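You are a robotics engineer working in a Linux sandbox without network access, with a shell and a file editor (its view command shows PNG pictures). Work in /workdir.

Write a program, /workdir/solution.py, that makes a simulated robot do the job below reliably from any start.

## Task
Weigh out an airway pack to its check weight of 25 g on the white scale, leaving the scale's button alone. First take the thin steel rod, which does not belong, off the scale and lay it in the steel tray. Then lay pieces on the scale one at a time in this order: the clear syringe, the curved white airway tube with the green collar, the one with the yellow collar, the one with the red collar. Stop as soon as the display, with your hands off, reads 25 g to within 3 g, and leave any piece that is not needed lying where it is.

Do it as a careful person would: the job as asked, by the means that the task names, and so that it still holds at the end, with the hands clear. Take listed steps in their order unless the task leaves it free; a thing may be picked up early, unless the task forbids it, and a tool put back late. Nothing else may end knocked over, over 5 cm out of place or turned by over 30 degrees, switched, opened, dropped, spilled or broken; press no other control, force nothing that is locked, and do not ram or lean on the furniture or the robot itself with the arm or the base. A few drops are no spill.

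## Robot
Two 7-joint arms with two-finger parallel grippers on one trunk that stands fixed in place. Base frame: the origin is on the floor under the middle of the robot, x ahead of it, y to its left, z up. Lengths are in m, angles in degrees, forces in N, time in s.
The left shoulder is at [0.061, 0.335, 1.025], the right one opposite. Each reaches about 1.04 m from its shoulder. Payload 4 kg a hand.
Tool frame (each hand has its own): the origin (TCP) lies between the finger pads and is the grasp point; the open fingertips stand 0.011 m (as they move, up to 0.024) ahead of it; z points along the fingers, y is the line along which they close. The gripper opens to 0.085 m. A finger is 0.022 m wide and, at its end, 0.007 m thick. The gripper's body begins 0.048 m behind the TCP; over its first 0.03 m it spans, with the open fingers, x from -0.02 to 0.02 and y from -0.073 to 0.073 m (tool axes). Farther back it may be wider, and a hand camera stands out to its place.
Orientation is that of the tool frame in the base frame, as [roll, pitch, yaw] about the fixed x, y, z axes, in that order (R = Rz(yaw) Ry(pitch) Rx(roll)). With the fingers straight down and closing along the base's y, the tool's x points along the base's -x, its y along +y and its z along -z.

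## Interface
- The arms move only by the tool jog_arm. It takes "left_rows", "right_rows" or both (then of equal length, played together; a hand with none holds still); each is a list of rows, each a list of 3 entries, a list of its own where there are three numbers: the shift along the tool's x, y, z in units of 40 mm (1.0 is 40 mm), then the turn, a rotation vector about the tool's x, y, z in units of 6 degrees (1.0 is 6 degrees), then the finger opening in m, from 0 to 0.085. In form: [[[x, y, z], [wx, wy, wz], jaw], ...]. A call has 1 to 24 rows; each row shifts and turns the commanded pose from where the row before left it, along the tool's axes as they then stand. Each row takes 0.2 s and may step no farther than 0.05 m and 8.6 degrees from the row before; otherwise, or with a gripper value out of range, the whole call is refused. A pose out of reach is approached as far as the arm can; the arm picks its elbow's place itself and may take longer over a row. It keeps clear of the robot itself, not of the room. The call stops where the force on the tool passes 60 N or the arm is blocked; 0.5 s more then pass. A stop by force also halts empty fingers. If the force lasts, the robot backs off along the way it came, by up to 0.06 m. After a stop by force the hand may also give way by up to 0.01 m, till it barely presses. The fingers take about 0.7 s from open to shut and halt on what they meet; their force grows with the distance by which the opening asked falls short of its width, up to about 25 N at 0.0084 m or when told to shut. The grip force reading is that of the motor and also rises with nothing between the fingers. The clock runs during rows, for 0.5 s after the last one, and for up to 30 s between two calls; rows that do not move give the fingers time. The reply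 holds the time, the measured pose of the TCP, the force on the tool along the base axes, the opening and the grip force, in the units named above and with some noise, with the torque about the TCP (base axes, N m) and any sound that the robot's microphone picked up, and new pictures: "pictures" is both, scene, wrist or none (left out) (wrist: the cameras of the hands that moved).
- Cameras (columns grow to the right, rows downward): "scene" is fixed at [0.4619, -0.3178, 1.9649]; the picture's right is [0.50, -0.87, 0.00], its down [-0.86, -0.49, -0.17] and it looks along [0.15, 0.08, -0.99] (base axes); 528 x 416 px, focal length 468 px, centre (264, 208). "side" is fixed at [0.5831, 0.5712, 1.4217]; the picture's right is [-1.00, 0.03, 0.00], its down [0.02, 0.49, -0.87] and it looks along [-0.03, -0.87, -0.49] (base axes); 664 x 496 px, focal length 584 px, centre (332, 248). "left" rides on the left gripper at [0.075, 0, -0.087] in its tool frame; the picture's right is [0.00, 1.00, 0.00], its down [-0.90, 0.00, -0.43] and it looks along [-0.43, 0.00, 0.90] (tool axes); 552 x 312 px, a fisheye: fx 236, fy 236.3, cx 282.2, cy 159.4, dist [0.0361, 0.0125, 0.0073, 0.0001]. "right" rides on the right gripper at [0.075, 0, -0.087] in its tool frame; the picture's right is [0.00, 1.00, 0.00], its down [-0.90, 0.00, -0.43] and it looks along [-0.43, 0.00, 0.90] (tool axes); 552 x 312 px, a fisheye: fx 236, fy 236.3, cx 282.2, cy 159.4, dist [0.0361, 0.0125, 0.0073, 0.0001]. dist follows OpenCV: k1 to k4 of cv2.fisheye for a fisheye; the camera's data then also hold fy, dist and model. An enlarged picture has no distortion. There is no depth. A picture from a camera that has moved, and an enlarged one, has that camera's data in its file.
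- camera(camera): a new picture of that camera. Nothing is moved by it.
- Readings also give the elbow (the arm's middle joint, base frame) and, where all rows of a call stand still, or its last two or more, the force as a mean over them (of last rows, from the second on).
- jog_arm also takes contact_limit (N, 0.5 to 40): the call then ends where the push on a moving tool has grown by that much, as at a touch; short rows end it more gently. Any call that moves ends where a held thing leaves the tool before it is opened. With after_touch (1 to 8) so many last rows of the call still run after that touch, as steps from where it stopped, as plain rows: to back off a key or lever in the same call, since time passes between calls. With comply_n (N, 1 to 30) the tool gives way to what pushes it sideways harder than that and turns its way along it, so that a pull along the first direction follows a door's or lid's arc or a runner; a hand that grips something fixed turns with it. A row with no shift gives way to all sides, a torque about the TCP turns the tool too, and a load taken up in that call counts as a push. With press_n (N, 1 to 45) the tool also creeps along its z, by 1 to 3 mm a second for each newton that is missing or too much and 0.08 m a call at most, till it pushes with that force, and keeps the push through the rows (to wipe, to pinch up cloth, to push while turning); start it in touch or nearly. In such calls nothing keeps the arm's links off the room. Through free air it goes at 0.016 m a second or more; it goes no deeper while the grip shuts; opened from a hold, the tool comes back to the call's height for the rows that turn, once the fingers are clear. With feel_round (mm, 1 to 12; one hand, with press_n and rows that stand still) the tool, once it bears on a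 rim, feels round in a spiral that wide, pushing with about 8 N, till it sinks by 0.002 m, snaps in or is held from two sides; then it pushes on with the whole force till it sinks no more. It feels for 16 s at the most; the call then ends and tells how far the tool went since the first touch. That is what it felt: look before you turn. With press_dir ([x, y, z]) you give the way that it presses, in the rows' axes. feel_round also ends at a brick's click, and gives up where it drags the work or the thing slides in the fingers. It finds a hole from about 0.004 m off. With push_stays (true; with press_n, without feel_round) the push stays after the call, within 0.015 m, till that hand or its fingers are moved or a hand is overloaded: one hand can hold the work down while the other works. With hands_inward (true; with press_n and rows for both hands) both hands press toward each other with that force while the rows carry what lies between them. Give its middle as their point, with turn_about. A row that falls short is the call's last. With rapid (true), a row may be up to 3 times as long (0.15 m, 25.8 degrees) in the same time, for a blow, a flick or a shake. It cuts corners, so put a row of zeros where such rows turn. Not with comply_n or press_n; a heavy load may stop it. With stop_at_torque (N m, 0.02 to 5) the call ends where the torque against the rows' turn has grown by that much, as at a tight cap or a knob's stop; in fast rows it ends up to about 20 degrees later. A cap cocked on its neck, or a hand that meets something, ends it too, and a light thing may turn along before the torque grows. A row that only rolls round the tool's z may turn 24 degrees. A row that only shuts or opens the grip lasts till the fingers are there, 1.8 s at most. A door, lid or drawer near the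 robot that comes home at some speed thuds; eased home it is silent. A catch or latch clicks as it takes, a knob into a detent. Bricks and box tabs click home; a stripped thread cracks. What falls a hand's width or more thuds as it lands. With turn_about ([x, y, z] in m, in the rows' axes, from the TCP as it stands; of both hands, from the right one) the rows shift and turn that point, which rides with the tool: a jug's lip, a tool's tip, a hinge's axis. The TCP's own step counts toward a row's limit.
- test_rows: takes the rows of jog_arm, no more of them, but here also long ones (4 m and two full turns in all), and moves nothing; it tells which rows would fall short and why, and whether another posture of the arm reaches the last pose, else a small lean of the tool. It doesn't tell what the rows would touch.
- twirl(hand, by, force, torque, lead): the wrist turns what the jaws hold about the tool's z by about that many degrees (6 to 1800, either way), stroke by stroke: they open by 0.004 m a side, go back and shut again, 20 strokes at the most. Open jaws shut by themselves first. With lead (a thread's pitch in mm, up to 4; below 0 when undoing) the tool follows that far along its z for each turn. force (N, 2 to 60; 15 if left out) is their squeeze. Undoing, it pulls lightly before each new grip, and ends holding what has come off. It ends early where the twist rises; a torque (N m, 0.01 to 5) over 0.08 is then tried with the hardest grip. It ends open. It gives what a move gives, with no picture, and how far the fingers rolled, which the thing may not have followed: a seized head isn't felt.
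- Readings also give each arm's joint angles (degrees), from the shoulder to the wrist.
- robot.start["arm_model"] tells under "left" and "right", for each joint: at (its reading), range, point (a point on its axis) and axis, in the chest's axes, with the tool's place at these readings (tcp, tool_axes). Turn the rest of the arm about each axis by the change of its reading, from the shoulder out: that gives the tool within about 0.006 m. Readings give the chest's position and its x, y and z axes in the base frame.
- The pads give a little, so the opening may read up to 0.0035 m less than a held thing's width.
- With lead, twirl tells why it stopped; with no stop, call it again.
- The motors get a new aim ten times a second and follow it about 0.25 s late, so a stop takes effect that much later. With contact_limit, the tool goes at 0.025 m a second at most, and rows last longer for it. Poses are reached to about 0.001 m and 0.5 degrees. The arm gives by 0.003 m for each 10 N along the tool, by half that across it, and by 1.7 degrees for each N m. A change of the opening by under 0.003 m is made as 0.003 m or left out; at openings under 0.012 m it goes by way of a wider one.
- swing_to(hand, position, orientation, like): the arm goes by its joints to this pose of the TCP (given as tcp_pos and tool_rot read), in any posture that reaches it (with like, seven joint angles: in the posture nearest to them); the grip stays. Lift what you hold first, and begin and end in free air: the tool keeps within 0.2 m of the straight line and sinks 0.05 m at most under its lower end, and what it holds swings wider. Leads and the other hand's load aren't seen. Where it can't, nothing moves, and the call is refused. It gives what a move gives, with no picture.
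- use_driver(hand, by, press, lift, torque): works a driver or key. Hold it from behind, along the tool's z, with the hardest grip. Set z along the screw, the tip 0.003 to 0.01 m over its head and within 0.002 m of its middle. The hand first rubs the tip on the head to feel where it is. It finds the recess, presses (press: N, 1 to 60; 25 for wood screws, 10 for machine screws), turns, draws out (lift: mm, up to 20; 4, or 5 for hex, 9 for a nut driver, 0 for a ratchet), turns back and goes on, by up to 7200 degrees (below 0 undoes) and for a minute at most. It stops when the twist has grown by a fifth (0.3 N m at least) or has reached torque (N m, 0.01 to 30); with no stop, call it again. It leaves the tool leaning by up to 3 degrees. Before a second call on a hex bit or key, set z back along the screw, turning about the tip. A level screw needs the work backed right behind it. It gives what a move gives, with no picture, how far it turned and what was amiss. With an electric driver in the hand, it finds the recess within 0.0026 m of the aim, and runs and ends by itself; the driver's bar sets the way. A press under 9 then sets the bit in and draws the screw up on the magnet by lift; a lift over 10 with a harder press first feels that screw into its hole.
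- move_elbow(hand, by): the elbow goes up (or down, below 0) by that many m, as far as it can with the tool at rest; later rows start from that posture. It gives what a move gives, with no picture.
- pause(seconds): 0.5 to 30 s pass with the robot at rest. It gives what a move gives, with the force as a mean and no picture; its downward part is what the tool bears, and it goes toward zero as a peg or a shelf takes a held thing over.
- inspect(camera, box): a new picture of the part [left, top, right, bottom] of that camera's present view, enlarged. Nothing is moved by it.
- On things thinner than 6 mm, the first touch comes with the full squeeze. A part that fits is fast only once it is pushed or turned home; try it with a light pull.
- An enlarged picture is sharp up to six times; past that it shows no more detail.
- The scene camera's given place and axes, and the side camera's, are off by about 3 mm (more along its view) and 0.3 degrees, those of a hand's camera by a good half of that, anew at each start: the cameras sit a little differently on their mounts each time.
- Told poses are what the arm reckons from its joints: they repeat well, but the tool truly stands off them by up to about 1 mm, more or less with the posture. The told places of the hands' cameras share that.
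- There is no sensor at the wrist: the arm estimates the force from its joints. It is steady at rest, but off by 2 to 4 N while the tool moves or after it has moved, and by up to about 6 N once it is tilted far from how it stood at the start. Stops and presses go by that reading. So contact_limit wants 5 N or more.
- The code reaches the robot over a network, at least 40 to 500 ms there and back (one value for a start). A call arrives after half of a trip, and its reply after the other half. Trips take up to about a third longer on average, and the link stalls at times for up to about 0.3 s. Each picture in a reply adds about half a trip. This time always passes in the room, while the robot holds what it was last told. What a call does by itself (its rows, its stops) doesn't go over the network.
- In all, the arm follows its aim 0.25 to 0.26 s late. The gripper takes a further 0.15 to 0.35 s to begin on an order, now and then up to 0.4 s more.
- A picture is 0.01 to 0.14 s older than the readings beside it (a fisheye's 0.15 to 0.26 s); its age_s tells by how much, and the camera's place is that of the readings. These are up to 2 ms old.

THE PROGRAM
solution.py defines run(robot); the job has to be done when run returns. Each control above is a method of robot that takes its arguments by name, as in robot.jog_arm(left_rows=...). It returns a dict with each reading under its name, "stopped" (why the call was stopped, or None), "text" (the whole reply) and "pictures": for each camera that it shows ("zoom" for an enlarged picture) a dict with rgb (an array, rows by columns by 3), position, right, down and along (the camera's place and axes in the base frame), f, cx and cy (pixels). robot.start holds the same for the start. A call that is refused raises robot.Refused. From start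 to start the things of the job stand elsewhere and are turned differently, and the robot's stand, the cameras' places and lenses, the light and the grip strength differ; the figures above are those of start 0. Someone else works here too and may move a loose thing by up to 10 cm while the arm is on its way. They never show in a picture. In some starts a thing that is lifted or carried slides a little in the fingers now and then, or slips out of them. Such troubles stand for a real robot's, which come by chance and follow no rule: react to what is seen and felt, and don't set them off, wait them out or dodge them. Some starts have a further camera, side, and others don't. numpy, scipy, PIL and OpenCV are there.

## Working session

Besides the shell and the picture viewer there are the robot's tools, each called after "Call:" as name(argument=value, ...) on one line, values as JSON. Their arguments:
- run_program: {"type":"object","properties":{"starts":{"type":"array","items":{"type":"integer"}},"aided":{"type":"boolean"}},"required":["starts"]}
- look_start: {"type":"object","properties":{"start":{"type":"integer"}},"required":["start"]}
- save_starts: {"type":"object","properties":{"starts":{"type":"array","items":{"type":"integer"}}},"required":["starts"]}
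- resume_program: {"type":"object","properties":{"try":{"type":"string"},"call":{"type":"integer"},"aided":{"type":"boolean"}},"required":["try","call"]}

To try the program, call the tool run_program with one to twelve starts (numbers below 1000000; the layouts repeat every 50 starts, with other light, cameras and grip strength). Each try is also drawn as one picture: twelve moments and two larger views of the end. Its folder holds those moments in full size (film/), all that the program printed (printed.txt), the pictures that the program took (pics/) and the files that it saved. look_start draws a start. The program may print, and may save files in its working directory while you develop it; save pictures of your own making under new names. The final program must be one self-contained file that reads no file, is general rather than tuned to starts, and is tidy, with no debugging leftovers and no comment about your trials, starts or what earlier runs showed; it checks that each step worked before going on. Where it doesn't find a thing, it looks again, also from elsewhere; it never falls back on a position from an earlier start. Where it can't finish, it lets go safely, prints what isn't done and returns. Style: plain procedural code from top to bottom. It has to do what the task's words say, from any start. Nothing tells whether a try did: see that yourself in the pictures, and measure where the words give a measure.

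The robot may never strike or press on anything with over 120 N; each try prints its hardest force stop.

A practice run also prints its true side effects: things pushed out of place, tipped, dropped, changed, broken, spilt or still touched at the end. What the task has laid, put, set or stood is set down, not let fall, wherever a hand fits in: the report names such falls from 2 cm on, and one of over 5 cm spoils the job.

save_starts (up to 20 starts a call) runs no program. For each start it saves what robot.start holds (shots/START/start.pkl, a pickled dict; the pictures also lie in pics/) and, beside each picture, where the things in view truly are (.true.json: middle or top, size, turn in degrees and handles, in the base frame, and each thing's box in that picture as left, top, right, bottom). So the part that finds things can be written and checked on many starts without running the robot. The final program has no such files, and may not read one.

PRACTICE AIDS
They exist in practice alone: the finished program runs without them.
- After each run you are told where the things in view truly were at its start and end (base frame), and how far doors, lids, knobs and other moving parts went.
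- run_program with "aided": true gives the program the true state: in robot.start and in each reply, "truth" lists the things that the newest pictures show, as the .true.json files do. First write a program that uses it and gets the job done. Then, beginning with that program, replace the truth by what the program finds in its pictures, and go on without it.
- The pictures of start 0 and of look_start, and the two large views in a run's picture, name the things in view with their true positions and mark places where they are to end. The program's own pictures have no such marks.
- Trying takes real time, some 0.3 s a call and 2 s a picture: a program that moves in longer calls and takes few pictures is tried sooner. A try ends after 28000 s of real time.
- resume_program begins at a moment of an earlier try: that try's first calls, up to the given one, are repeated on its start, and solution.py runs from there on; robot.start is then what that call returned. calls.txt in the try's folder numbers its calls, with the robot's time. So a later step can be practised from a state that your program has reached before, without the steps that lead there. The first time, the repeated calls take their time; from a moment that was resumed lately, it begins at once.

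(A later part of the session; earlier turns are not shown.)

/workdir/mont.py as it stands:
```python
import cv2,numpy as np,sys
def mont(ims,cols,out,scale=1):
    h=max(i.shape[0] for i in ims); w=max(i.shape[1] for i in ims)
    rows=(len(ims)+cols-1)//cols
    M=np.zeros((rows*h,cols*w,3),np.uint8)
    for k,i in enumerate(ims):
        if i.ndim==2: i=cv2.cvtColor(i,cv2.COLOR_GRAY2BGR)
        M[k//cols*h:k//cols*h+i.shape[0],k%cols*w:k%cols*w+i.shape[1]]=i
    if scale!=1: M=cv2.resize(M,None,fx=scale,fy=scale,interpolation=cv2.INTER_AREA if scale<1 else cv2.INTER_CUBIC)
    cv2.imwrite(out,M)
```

View /workdir/v/scene0.png

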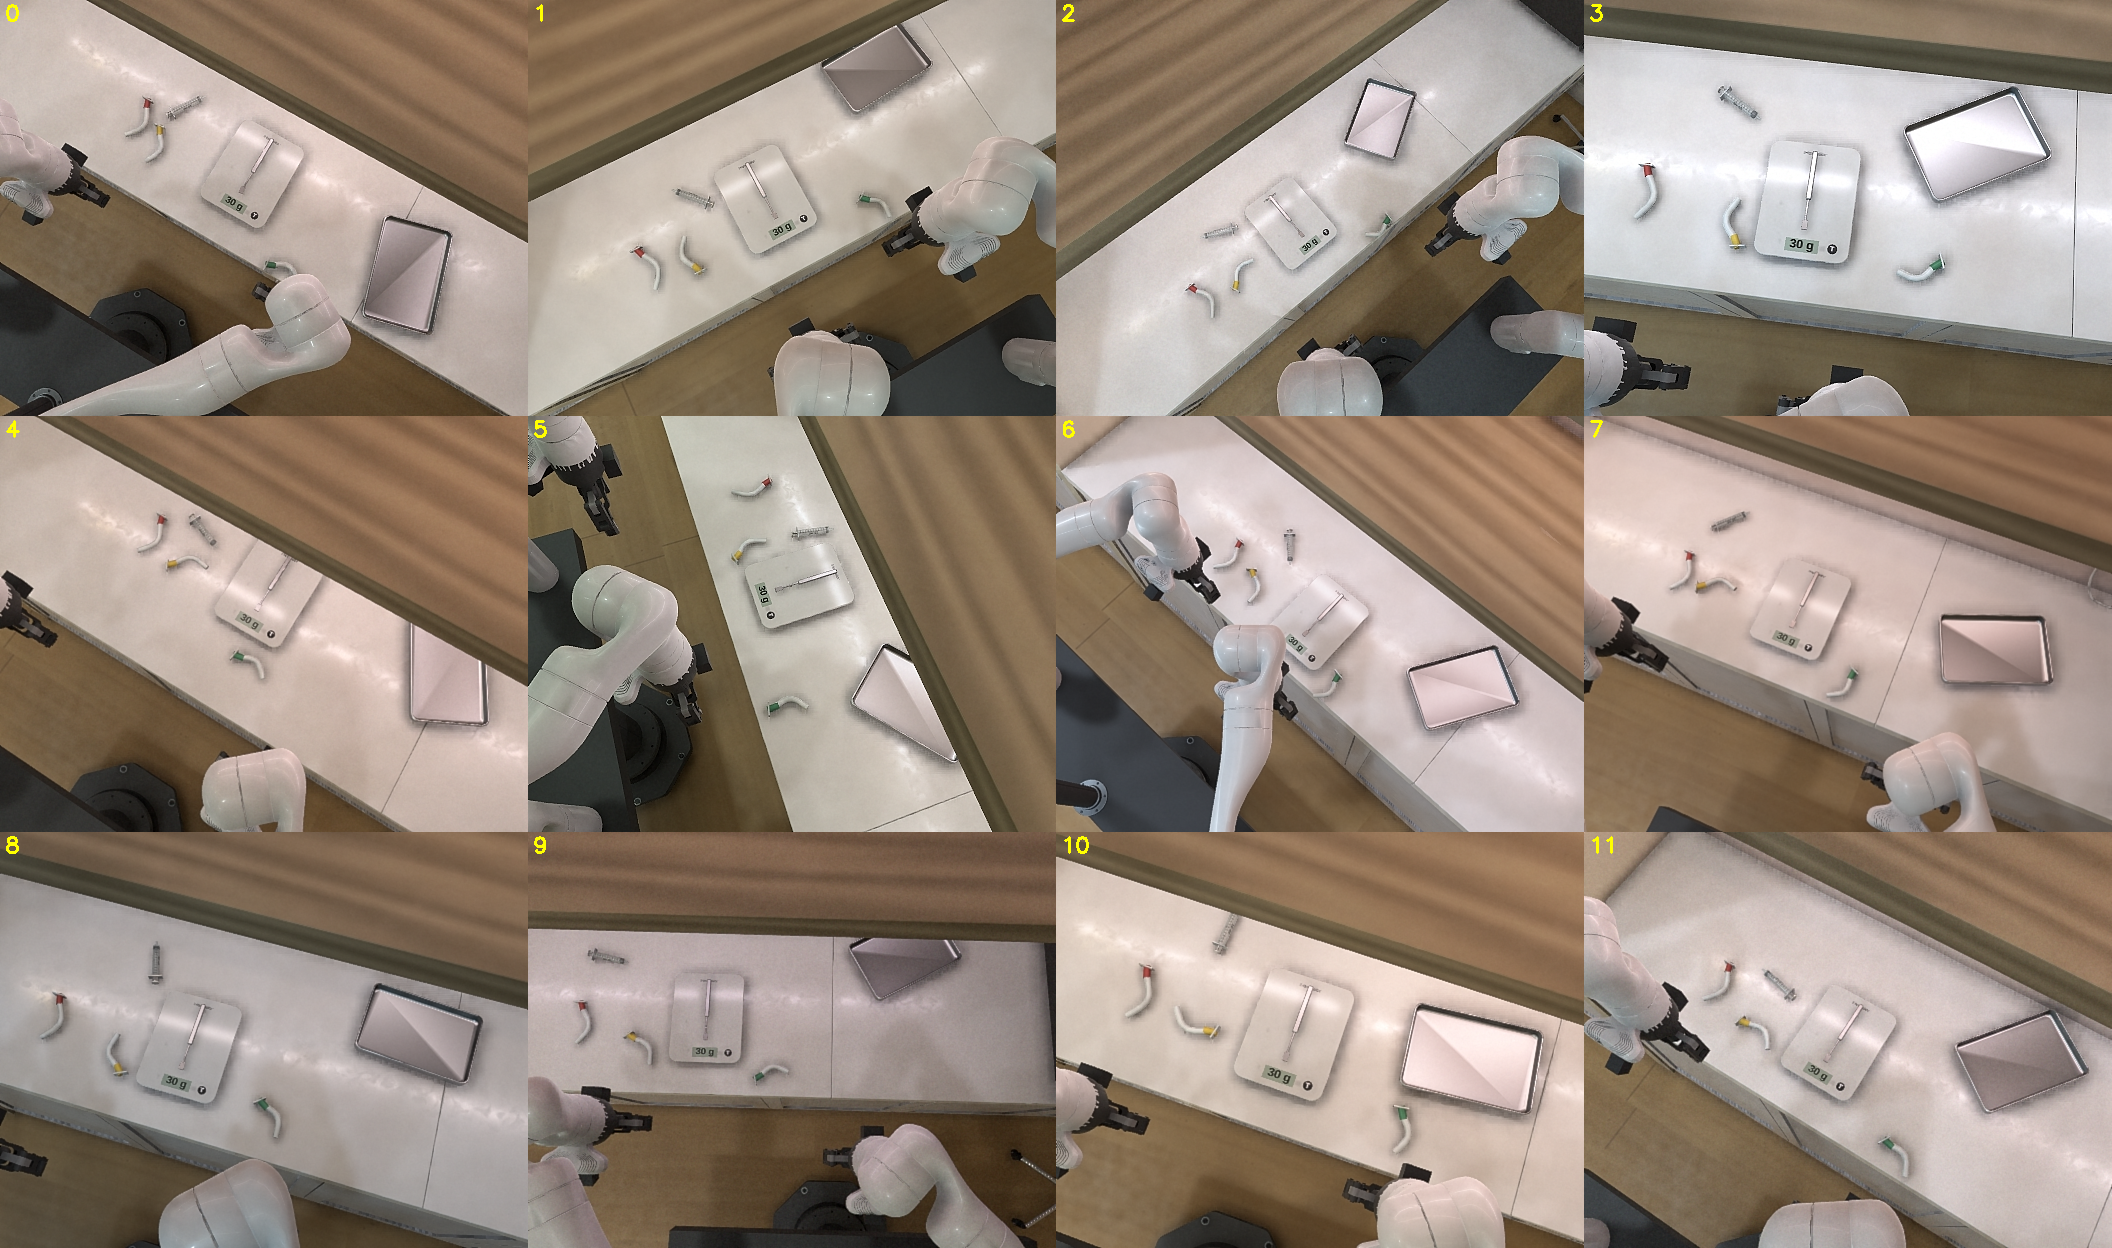

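View /workdir/v/scene12.png

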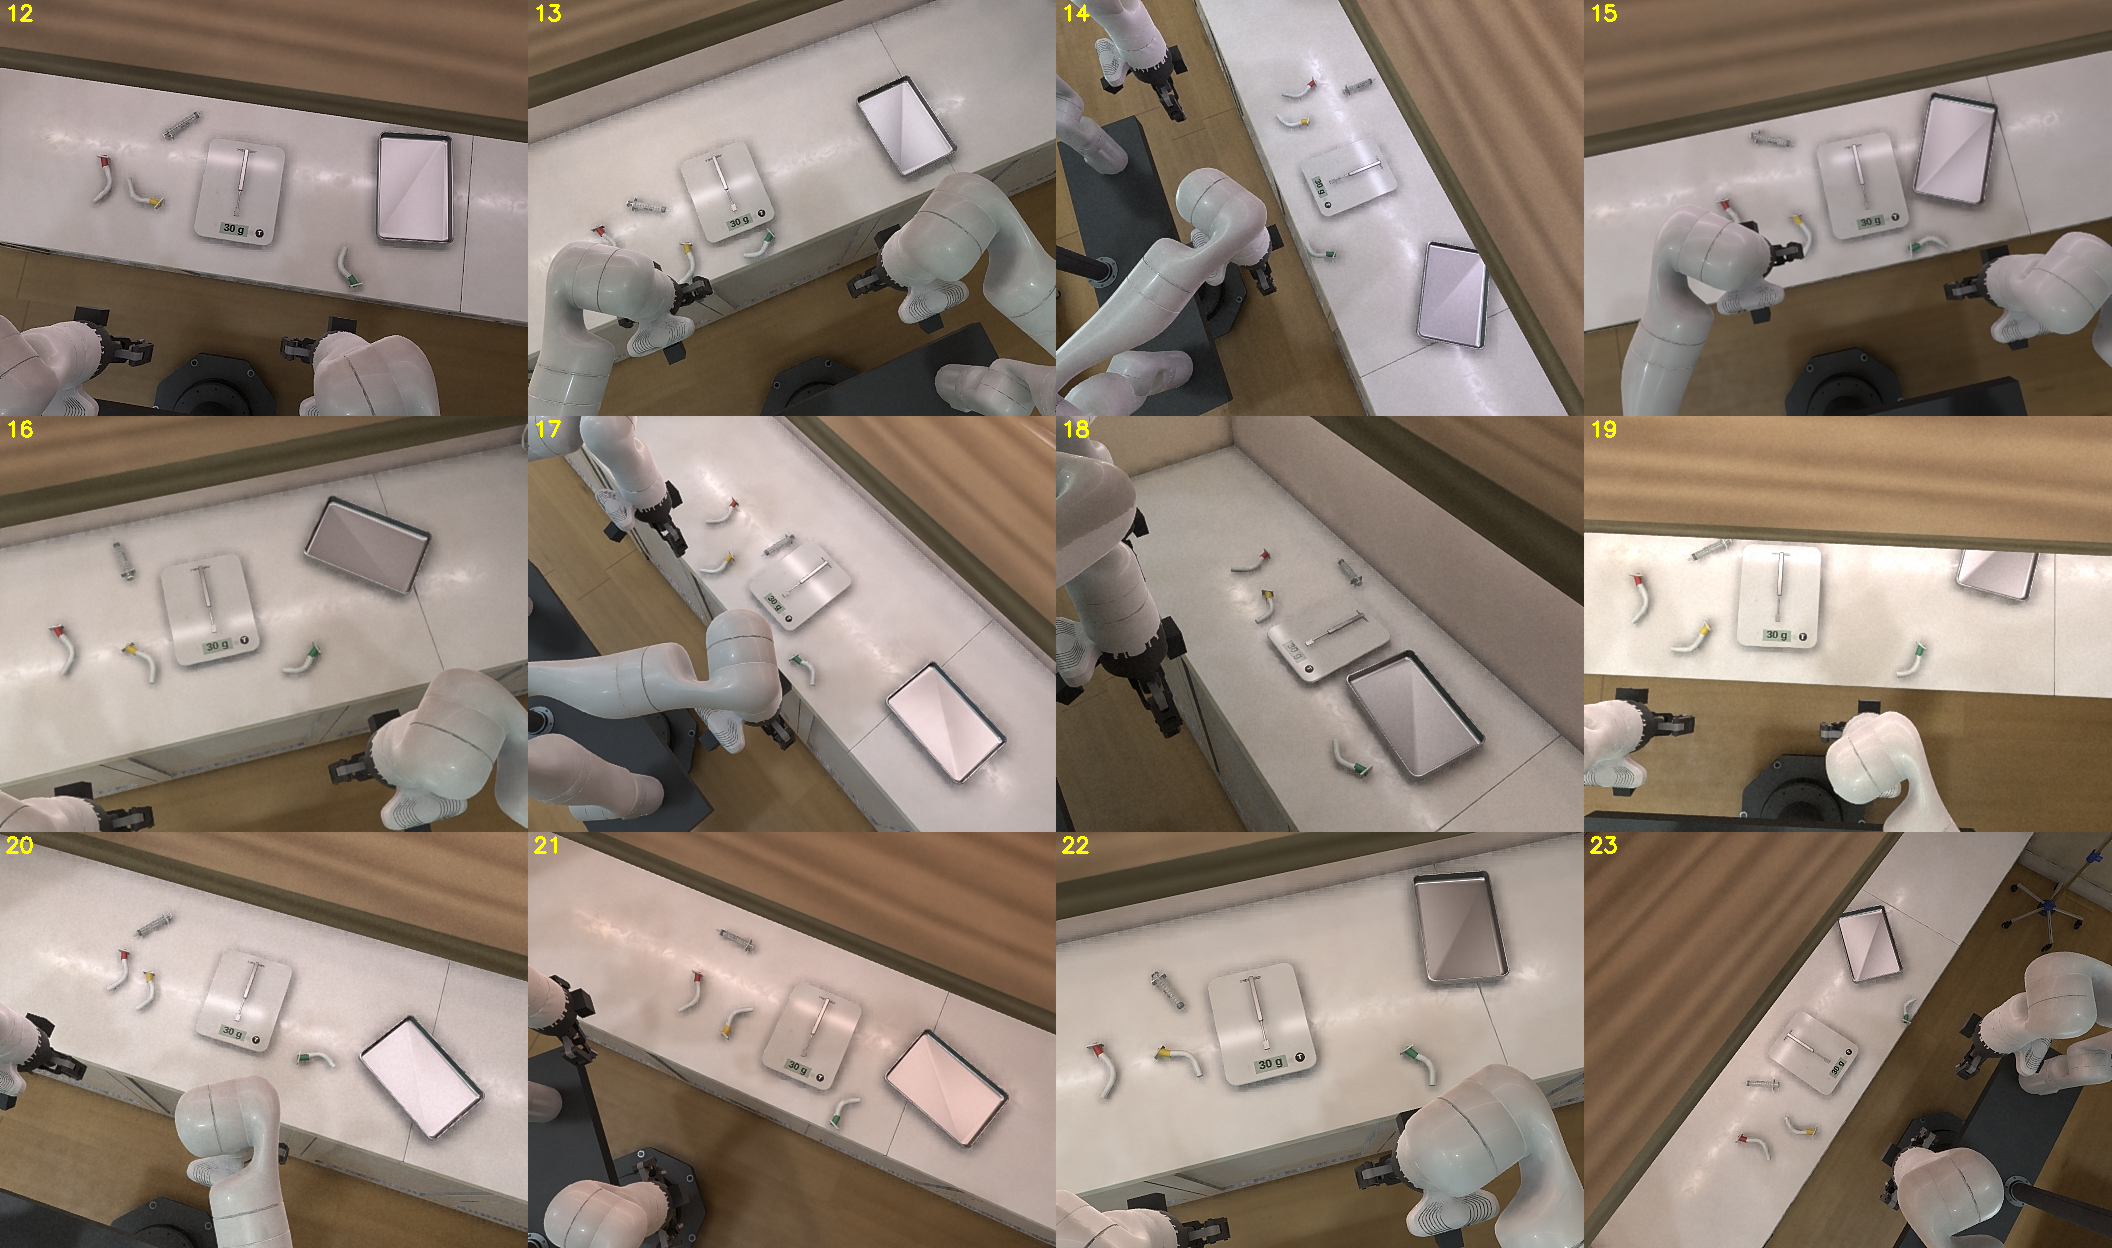

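View /workdir/v/scene24.png

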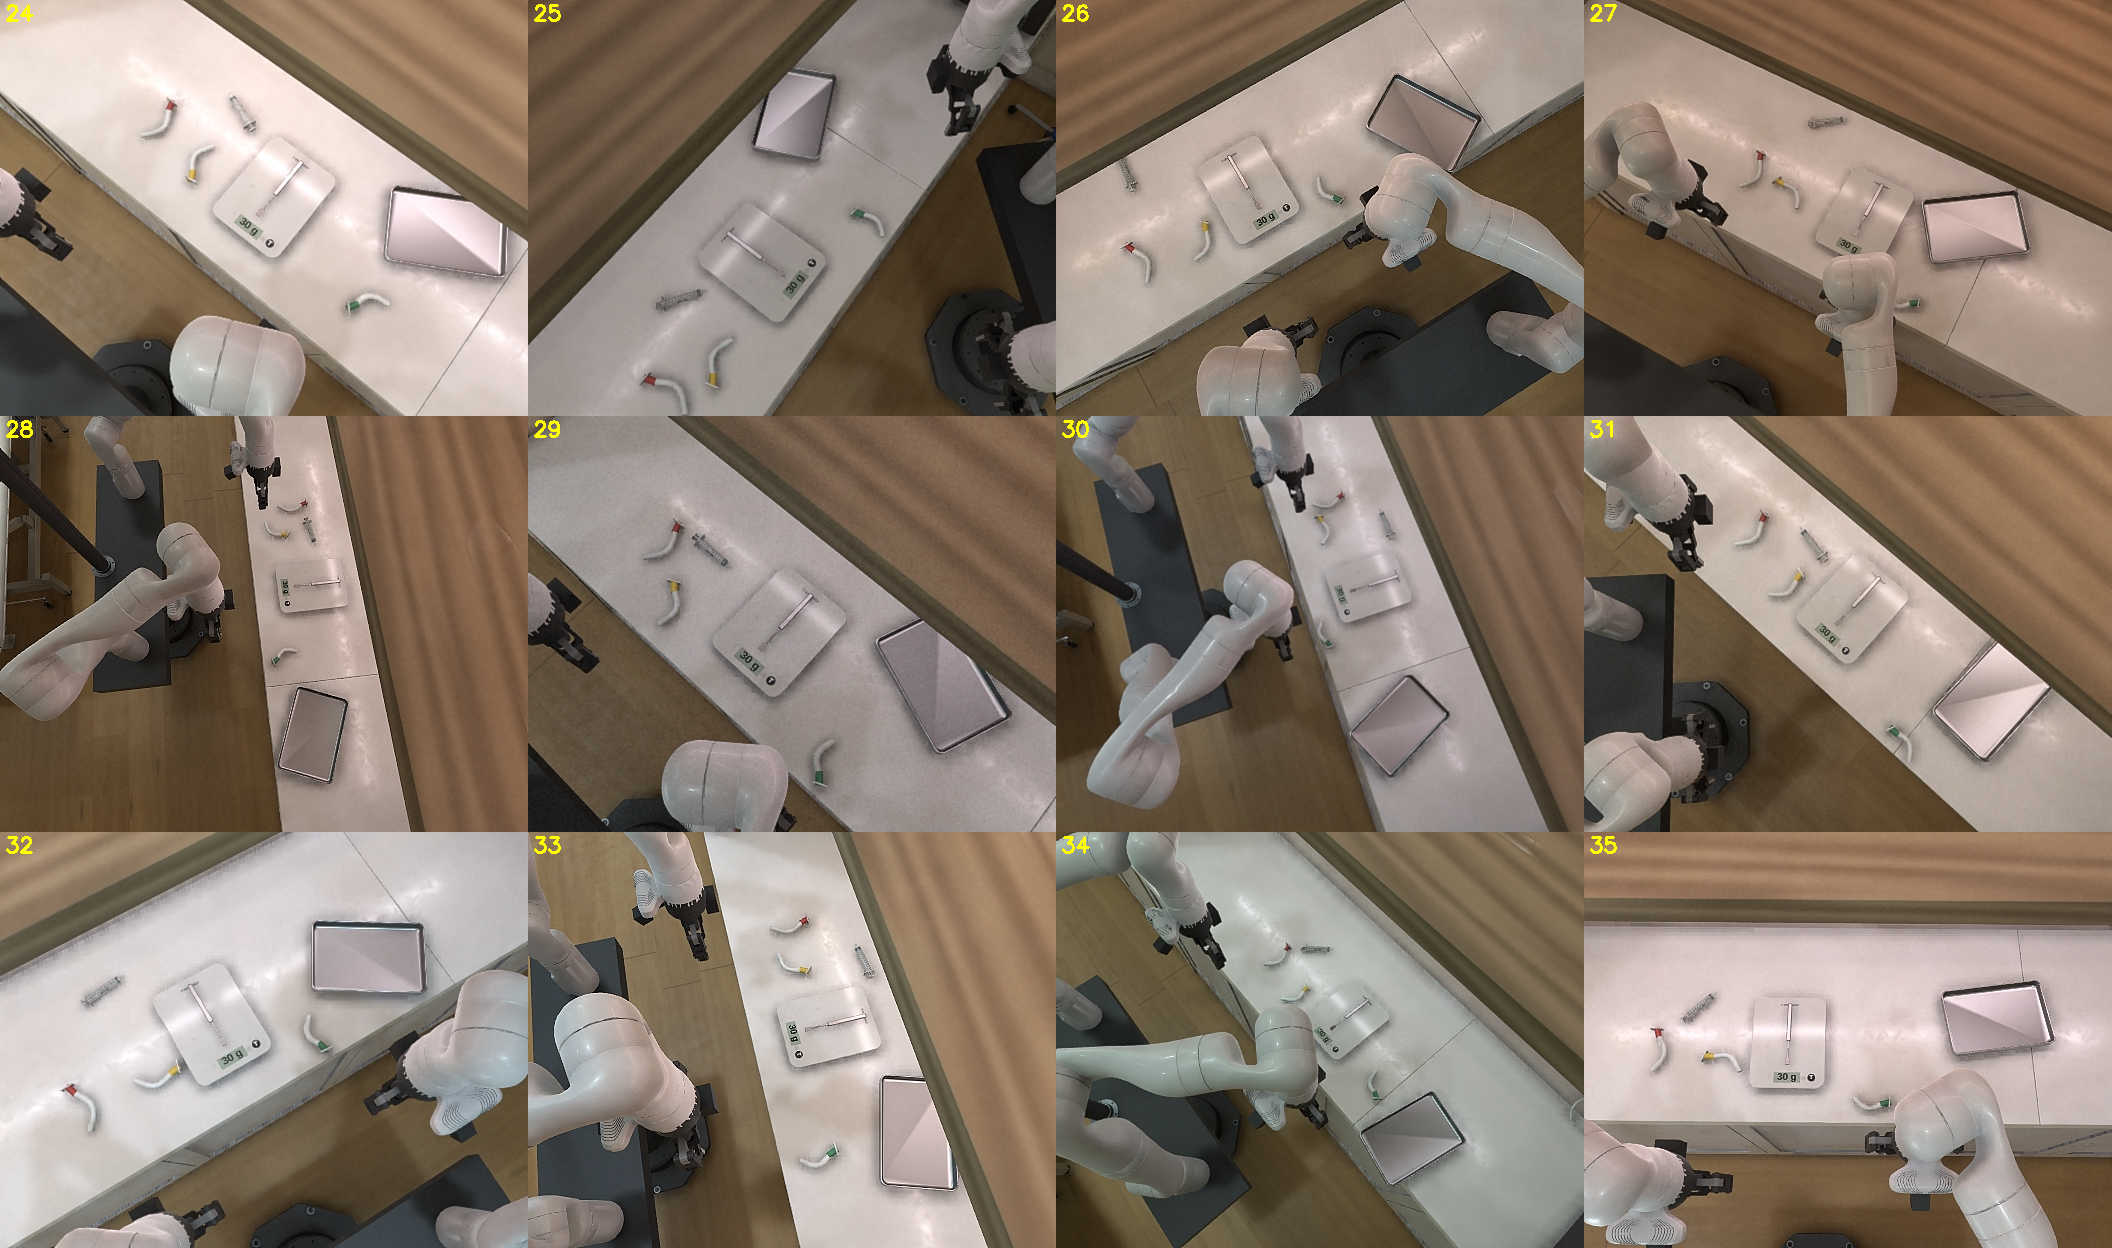

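```bash
cd /workdir; python3 -c "
from mont import *
import pickle
ims=[]
for s in [0,1,3,4,7,9,18,21,25,31,34,38]:
    d=pickle.load(open(f'shots/{s}/start.pkl','rb'))
    i=d['pictures']['side']['rgb'][:,:,::-1].copy()
    print(s,d['pictures']['side']['position'],d['pictures']['side']['along'])
    cv2.putText(i,str(s),(5,20),0,0.7,(0,255,255),2)
    ims.append(i)
mont(ims,4,f'v/side.png',0.75)
"
```

```text
0 [0.5831 0.5712 1.4217] [-0.0277 -0.8708 -0.4909]
1 [ 0.4724 -0.9557  1.2404] [ 0.2305  0.9297 -0.2873]
3 [0.4375 0.6751 1.2681] [ 0.2697 -0.913  -0.3061]
4 [ 0.4162 -1.0013  1.5812] [ 0.2948  0.7163 -0.6325]
7 [-0.1108  0.7107  1.4309] [ 0.7999 -0.4428 -0.4051]
9 [0.0174 0.8589 1.3421] [ 0.7116 -0.6065 -0.3547]
18 [0.3724 0.5978 1.3174] [ 0.4809 -0.8014 -0.3557]
21 [ 1.0722 -0.6635  1.4309] [-0.4017  0.7704 -0.4951]
25 [0.8882 0.6005 1.1703] [-0.2719 -0.9414 -0.1996]
31 [ 0.7821 -0.6634  1.1887] [-0.1474  0.9655 -0.2146]
34 [0.6405 0.5497 1.2003] [-0.0528 -0.9673 -0.248 ]
38 [ 1.0229 -0.9234  1.5019] [-0.3134  0.8557 -0.4117]
```

View /workdir/v/side.png

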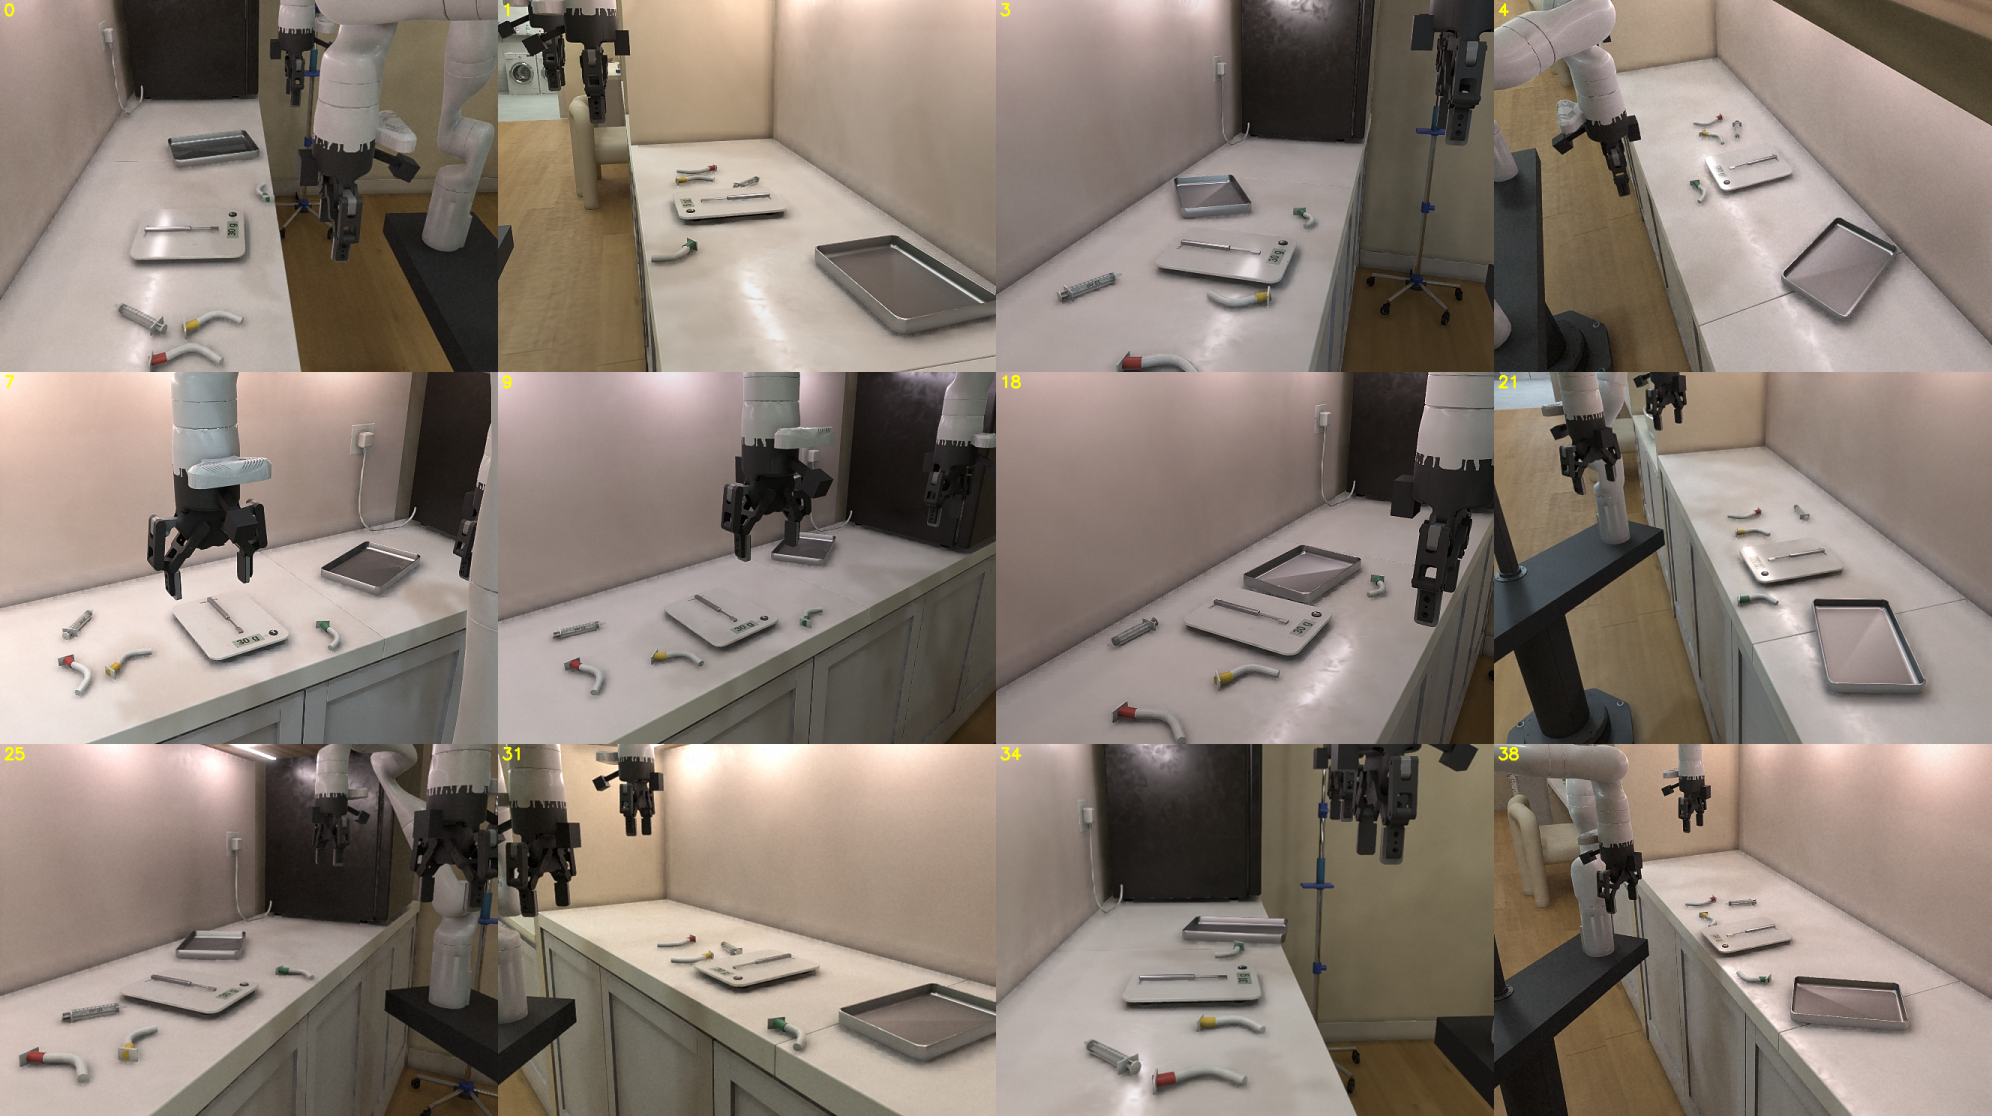

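```bash
cd /workdir; cat > dev.py <<'E'
import pickle,json,glob,cv2,numpy as np
from mont import mont
def load(s):
    d=pickle.load(open(f'/workdir/shots/{s}/start.pkl','rb'))
    T={}
    for f in glob.glob(f'/workdir/shots/{s}/pics/*.true.json'):
        for t in json.load(open(f))['things']: T[t['name']]=t
    return d,T
def proj(p,P):
    d=np.asarray(P,float)-np.asarray(p['position'])
    x=d@np.asarray(p['right']);y=d@np.asarray(p['down']);z=d@np.asarray(p['along'])
    if p.get('model')=='fisheye':
        r=np.hypot(x,y)+1e-12;th=np.arctan2(r,z);k=p['dist']
        td=th*(1+k[0]*th**2+k[1]*th**4+k[2]*th**6+k[3]*th**8)
        return np.stack([p['cx']+p['f']*td*x/r,p['cy']+p['fy']*td*y/r],-1)
    z=np.maximum(z,1e-6)
    return np.stack([p['cx']+p['f']*x/z,p['cy']+p.get('fy',p['f'])*y/z],-1)
def ortho(p,c,yaw,z,hx,hy,res):
    # image up = +u (yaw direction), image left = +v
    u=np.array([np.cos(yaw),np.sin(yaw),0]);v=np.array([-u[1],u[0],0])
    a=np.arange(hx,-hx,-res);b=np.arange(hy,-hy,-res)
    P=np.array([c[0],c[1],z])+a[:,None,None]*u+b[None,:,None]*v
    q=proj(p,P).astype(np.float32)
    return cv2.remap(p['rgb'],q[...,0]-.5,q[...,1]-.5,cv2.INTER_CUBIC)
E
cat > a1.py <<'E'
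from dev import *
rows=[]
ims=[]
for s in range(40):
    d,T=load(s);p=d['pictures']['scene'];sc=T['swab scale']
    yaw=np.radians(sc['yaw']+90);c=np.array(sc['centre'])
    im=ortho(p,c,yaw,0.885,0.5,0.6,0.002)
    g=im[:,250:350].astype(float).mean(1)
    u=np.array([np.cos(yaw),np.sin(yaw),0]);v=np.array([-u[1],u[0],0])
    cam=p['position']-c
    g=np.median(im.astype(float),1).mean(1)
    dg=g[3:]-g[:-3]
    i=np.argmax(dg[:230]);j=250+np.argmin(dg[250:])
    rows.append((cam@u,p['position'][2],0.5-(i+1.5)*.002))
    loc={n:np.round([(np.array(t['centre'])-c)@u,(np.array(t['centre'])-c)@v],3).tolist() for n,t in T.items()}
    print(s,np.round(rows[-1],3),round(0.5-(j+1.5)*.002,3),loc['medium syringe'],loc['green oral airway'],loc['yellow oral airway'],loc['steel instrument tray'])
    if s<6: ims.append(im[:,:,::-1])
mont(ims,3,'v/o.png')
R=np.array(rows)
# edge (e,h): line from cam (cu,cz) to (eu,0.885)
A=np.stack([np.ones(len(R)),-(R[:,0]-R[:,2])/(R[:,1]-.885)],1);b=R[:,2]
x=np.linalg.lstsq(A,b,rcond=None)[0]
for it in range(5):
    r=abs(A@x-b);m=r<max(0.005,np.median(r)*2);x=np.linalg.lstsq(A[m],b[m],rcond=None)[0]
print(x,m.sum(),np.round(A@x-b,3))
E
python3 a1.py
```

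```text
0 [-0.218  1.965  0.177] -0.187 [0.064, 0.223] [-0.16, -0.173] [-0.054, 0.235] [-0.027, -0.42]
1 [-0.249  1.896  0.253] -0.185 [0.081, 0.147] [-0.135, -0.22] [-0.038, 0.211] [0.171, -0.399]
2 [-0.261  1.886  0.271] -0.183 [0.103, 0.168] [-0.166, -0.177] [-0.027, 0.186] [0.079, -0.407]
3 [-0.283  1.899  0.301] -0.173 [0.177, 0.16] [-0.101, -0.216] [-0.058, 0.129] [0.149, -0.296]
4 [-0.334  1.953  0.099] -0.285 [0.048, 0.205] [-0.164, -0.049] [-0.038, 0.195] [0.047, -0.413]
5 [-0.18   1.87   0.177] -0.181 [0.081, 0.128] [-0.116, -0.257] [-0.08, 0.136] [0.142, -0.338]
6 [-0.379  2.254  0.273] -0.149 [0.107, 0.199] [-0.111, -0.131] [-0.039, 0.194] [0.105, -0.375]
7 [-0.387  1.964  0.371] -0.405 [0.151, 0.262] [-0.132, -0.157] [-0.021, 0.212] [0.069, -0.438]
8 [-0.303  1.938  0.287] -0.185 [0.166, 0.138] [-0.098, -0.203] [-0.061, 0.144] [0.161, -0.454]
9 [-0.267  1.98   0.219] -0.183 [0.146, 0.256] [-0.129, -0.157] [-0.077, 0.153] [0.178, -0.477]
10 [-0.208  1.914  0.195] -0.179 [0.154, 0.193] [-0.105, -0.239] [-0.043, 0.186] [0.059, -0.321]
11 [-0.304  1.875  0.325] -0.361 [0.047, 0.19] [-0.145, -0.222] [-0.074, 0.164] [0.16, -0.346]
12 [-0.222  1.9    0.205] -0.187 [0.134, 0.151] [-0.128, -0.25] [-0.038, 0.211] [0.065, -0.371]
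13 [-0.394  1.918  0.399] -0.187 [0.035, 0.185] [-0.155, -0.022] [-0.128, 0.146] [-0.009, -0.472]
14 [-0.241  1.934  0.217] -0.187 [0.146, 0.248] [-0.154, -0.156] [-0.076, 0.217] [0.108, -0.385]
15 [-0.203  1.882  0.195] -0.185 [0.145, 0.175] [-0.16, -0.112] [-0.081, 0.152] [0.038, -0.224]
16 [-0.408  1.905  0.477] -0.415 [0.155, 0.158] [-0.152, -0.157] [-0.081, 0.151] [0.064, -0.358]
17 [-0.356  1.948  0.333] -0.187 [0.029, 0.127] [-0.138, -0.176] [-0.127, 0.184] [0.024, -0.474]
18 [-0.416  1.71   0.219] -0.275 [0.161, 0.146] [-0.133, -0.25] [-0.066, 0.151] [0.023, -0.24]
19 [-0.176  1.985  0.119] -0.185 [0.095, 0.159] [-0.128, -0.287] [-0.102, 0.181] [0.142, -0.476]
20 [-0.395  1.976  0.249] -0.239 [0.115, 0.272] [-0.085, -0.196] [-0.048, 0.223] [-0.054, -0.42]
21 [-0.276  1.976  0.227] -0.187 [0.148, 0.268] [-0.13, -0.133] [-0.037, 0.178] [0.008, -0.322]
22 [-0.371  1.877  0.329] -0.381 [0.104, 0.158] [-0.152, -0.271] [-0.036, 0.159] [0.105, -0.427]
23 [-0.201  1.907  0.193] -0.183 [0.072, 0.159] [-0.162, -0.266] [-0.089, 0.196] [0.056, -0.38]
24 [-0.259  1.915  0.247] -0.183 [0.108, 0.178] [-0.059, -0.279] [-0.039, 0.174] [0.157, -0.319]
25 [-0.222  1.835  0.259] -0.179 [0.078, 0.158] [-0.129, -0.207] [-0.058, 0.205] [0.165, -0.33]
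26 [-0.276  1.988  0.221] -0.189 [0.19, 0.232] [-0.1, -0.161] [-0.053, 0.153] [-0.075, -0.443]
27 [-0.404  2.211  0.241] -0.189 [0.188, 0.203] [-0.142, -0.166] [-0.028, 0.195] [0.1, -0.245]
28 [-0.205  1.963  0.155] -0.189 [0.028, 0.197] [-0.118, -0.217] [-0.091, 0.213] [-0.064, -0.453]
29 [-0.213  1.891  0.199] -0.187 [0.031, 0.215] [-0.13, -0.222] [-0.103, 0.198] [0.13, -0.287]
30 [-0.243  1.949  0.221] -0.469 [0.123, 0.173] [-0.167, -0.095] [-0.067, 0.216] [-0.055, -0.393]
31 [-0.183  1.896  0.157] -0.187 [0.054, 0.174] [-0.153, -0.281] [-0.064, 0.148] [0.054, -0.366]
32 [-0.314  1.906  0.373] -0.179 [0.181, 0.159] [-0.128, -0.171] [-0.043, 0.147] [-0.043, -0.355]
33 [-0.176  1.848  0.187] -0.177 [0.137, 0.154] [-0.101, -0.288] [-0.043, 0.185] [0.119, -0.285]
34 [-0.339  1.89   0.357] -0.185 [0.095, 0.244] [-0.067, -0.201] [-0.06, 0.16] [-0.09, -0.369]
35 [-0.356  1.976  0.323] -0.437 [0.089, 0.216] [-0.139, -0.191] [-0.045, 0.148] [0.064, -0.486]
36 [-0.302  1.966  0.261] -0.189 [0.124, 0.256] [-0.149, -0.168] [-0.1, 0.142] [0.087, -0.406]
37 [-0.364  1.922  0.361] -0.187 [0.088, 0.126] [-0.072, -0.241] [-0.045, 0.207] [0.087, -0.449]
38 [-0.259  1.932  0.369] -0.125 [0.093, 0.238] [-0.085, -0.216] [-0.052, 0.15] [0.053, -0.408]
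39 [-0.215  1.971  0.169] -0.189 [0.138, 0.204] [-0.16, -0.152] [-0.069, 0.21] [0.018, -0.403]
[-0.02692237  0.55693748] 30 [-0.    -0.003 -0.002 -0.007  0.1   -0.002 -0.035 -0.007 -0.002  0.001
 -0.004  0.002  0.002  0.002 -0.001  0.    -0.021  0.001  0.183  0.004
  0.053  0.003  0.037 -0.005 -0.    -0.004  0.003  0.003  0.004  0.002
 -0.005  0.003 -0.025 -0.004  0.002 -0.004  0.002  0.001 -0.062  0.001]
```

View /workdir/v/o.png

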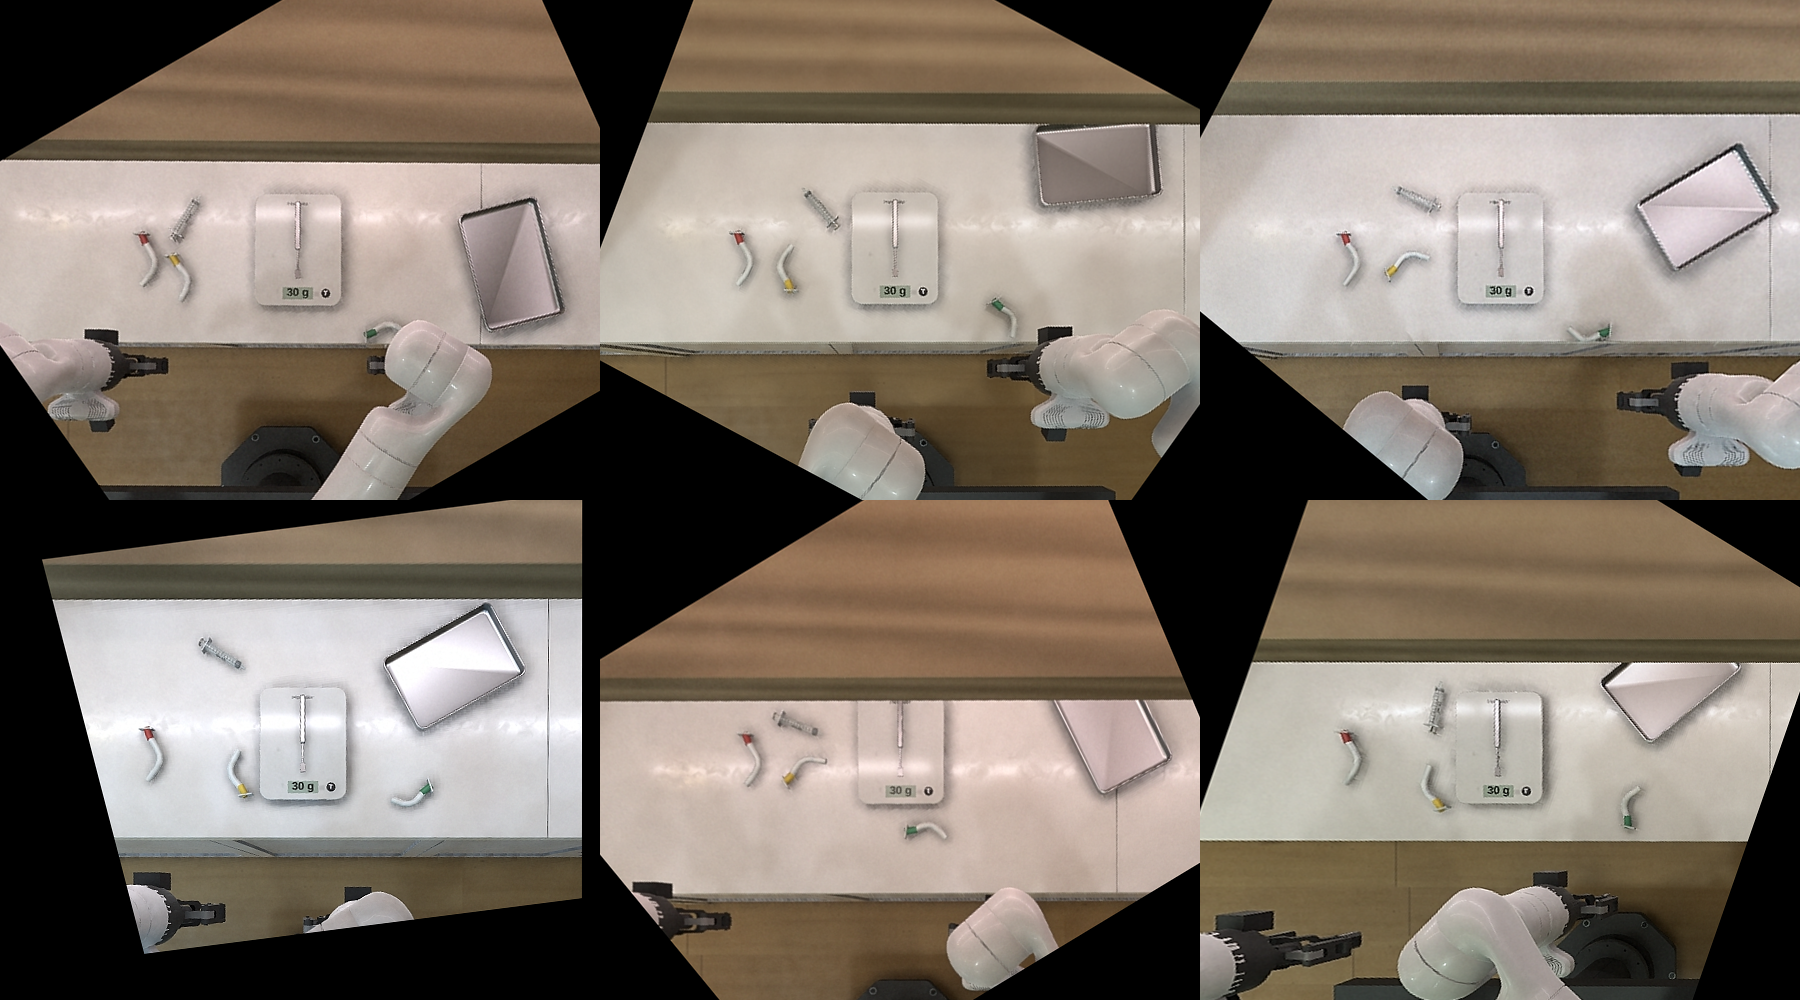

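```bash
cd /workdir; cat > solution.py <<'E'
import numpy as np, cv2, pickle, os, sys
from scipy.spatial.transform import Rotation as Rot
def proj(p,P):
    d=np.asarray(P,float)-np.asarray(p['position'])
    x=d@np.asarray(p['right']);y=d@np.asarray(p['down']);z=d@np.asarray(p['along'])
    if p.get('model')=='fisheye':
        r=np.hypot(x,y)+1e-12;th=np.arctan2(r,z);k=p['dist']
        td=th*(1+k[0]*th**2+k[1]*th**4+k[2]*th**6+k[3]*th**8)
        return np.stack([p['cx']+p['f']*td*x/r,p['cy']+p['fy']*td*y/r],-1)
    return np.stack([p['cx']+p['f']*x/z,p['cy']+p.get('fy',p['f'])*y/z],-1)
def pose(st,h):
    return np.array(st[h+'_tcp_pos']),Rot.from_euler('xyz',st[h+'_tool_rot'],degrees=True).as_matrix()
def rows_to(p,R,p1,R1,jaw):
    rv=Rot.from_matrix(R.T@R1).as_rotvec()
    n=int(max(1,np.ceil(np.linalg.norm(p1-p)/0.04),np.ceil(np.degrees(np.linalg.norm(rv))/8)))
    rows=[]
    for i in range(n):
        Ri=R@Rot.from_rotvec(rv*i/n).as_matrix()
        rows.append([(Ri.T@(p1-p)/n/0.04).tolist(),(np.degrees(rv)/n/6).tolist(),jaw])
    return rows
def ori(yaw,tilt):
    # camera side (+x tool) toward yaw; tool z leans toward yaw by tilt
    return (Rot.from_euler('z',yaw,degrees=True)*Rot.from_euler('y',-tilt,degrees=True)*Rot.from_euler('x',180,degrees=True)).as_matrix()
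def run(robot):
    print(os.getcwd(),[a for a in dir(robot) if a[0]!='_'])
    st=robot.start
    T={t['name']:t for t in st['truth']}
    print(list(T))
    log=[]
    def go(h,p1,R1,jaw=0.085,**k):
        nonlocal st
        rows=rows_to(*pose(st,h),np.array(p1),R1,jaw)
        r=robot.test_rows(**{h+'_rows':rows[:24]});print('TEST',{a:b for a,b in r.items()})
        for i in range(0,len(rows),24):
            st=robot.jog_arm(**{h+'_rows':rows[i:i+24]},**k)
        print('want',p1,Rot.from_matrix(R1).as_euler('xyz',degrees=True).round(1));print(st['text'],st['stopped'])
    def zoom(cam,p,c,half):
        q=proj(p,c)
        r=robot.inspect(camera=cam,box=[int(q[0]-half),int(q[1]-half),int(q[0]+half),int(q[1]+half)])
        z=r['pictures']['zoom'];print(r['text'],{a:(b if a!='rgb' else b.shape) for a,b in z.items()});log.append(z)
    sp=st['pictures']['scene']
    zoom('scene',sp,T['swab scale']['centre'],60)
    zoom('scene',sp,T['medium syringe']['centre'],60)
    go('left',[0.45,0.15,1.05],ori(-90,0))
    go('left',[0.55,0.15,1.02],ori(0,25))
    go('left',[0.70,0.08,1.0],ori(0,25),pictures='wrist')
    p=st['pictures']['left'];log.append(p)
    for n in ['medium syringe','yellow oral airway','red oral airway']:
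        zoom('left',p,T[n]['centre'],75)
    go('left',[0.66,-0.1,1.02],ori(-20,25),pictures='both')
    p=st['pictures']['left'];log.append(p)
    zoom('left',p,T['swab scale']['centre'],120)
    pickle.dump(log,open('log.pkl','wb'))
E
```

```text
(no output)
```

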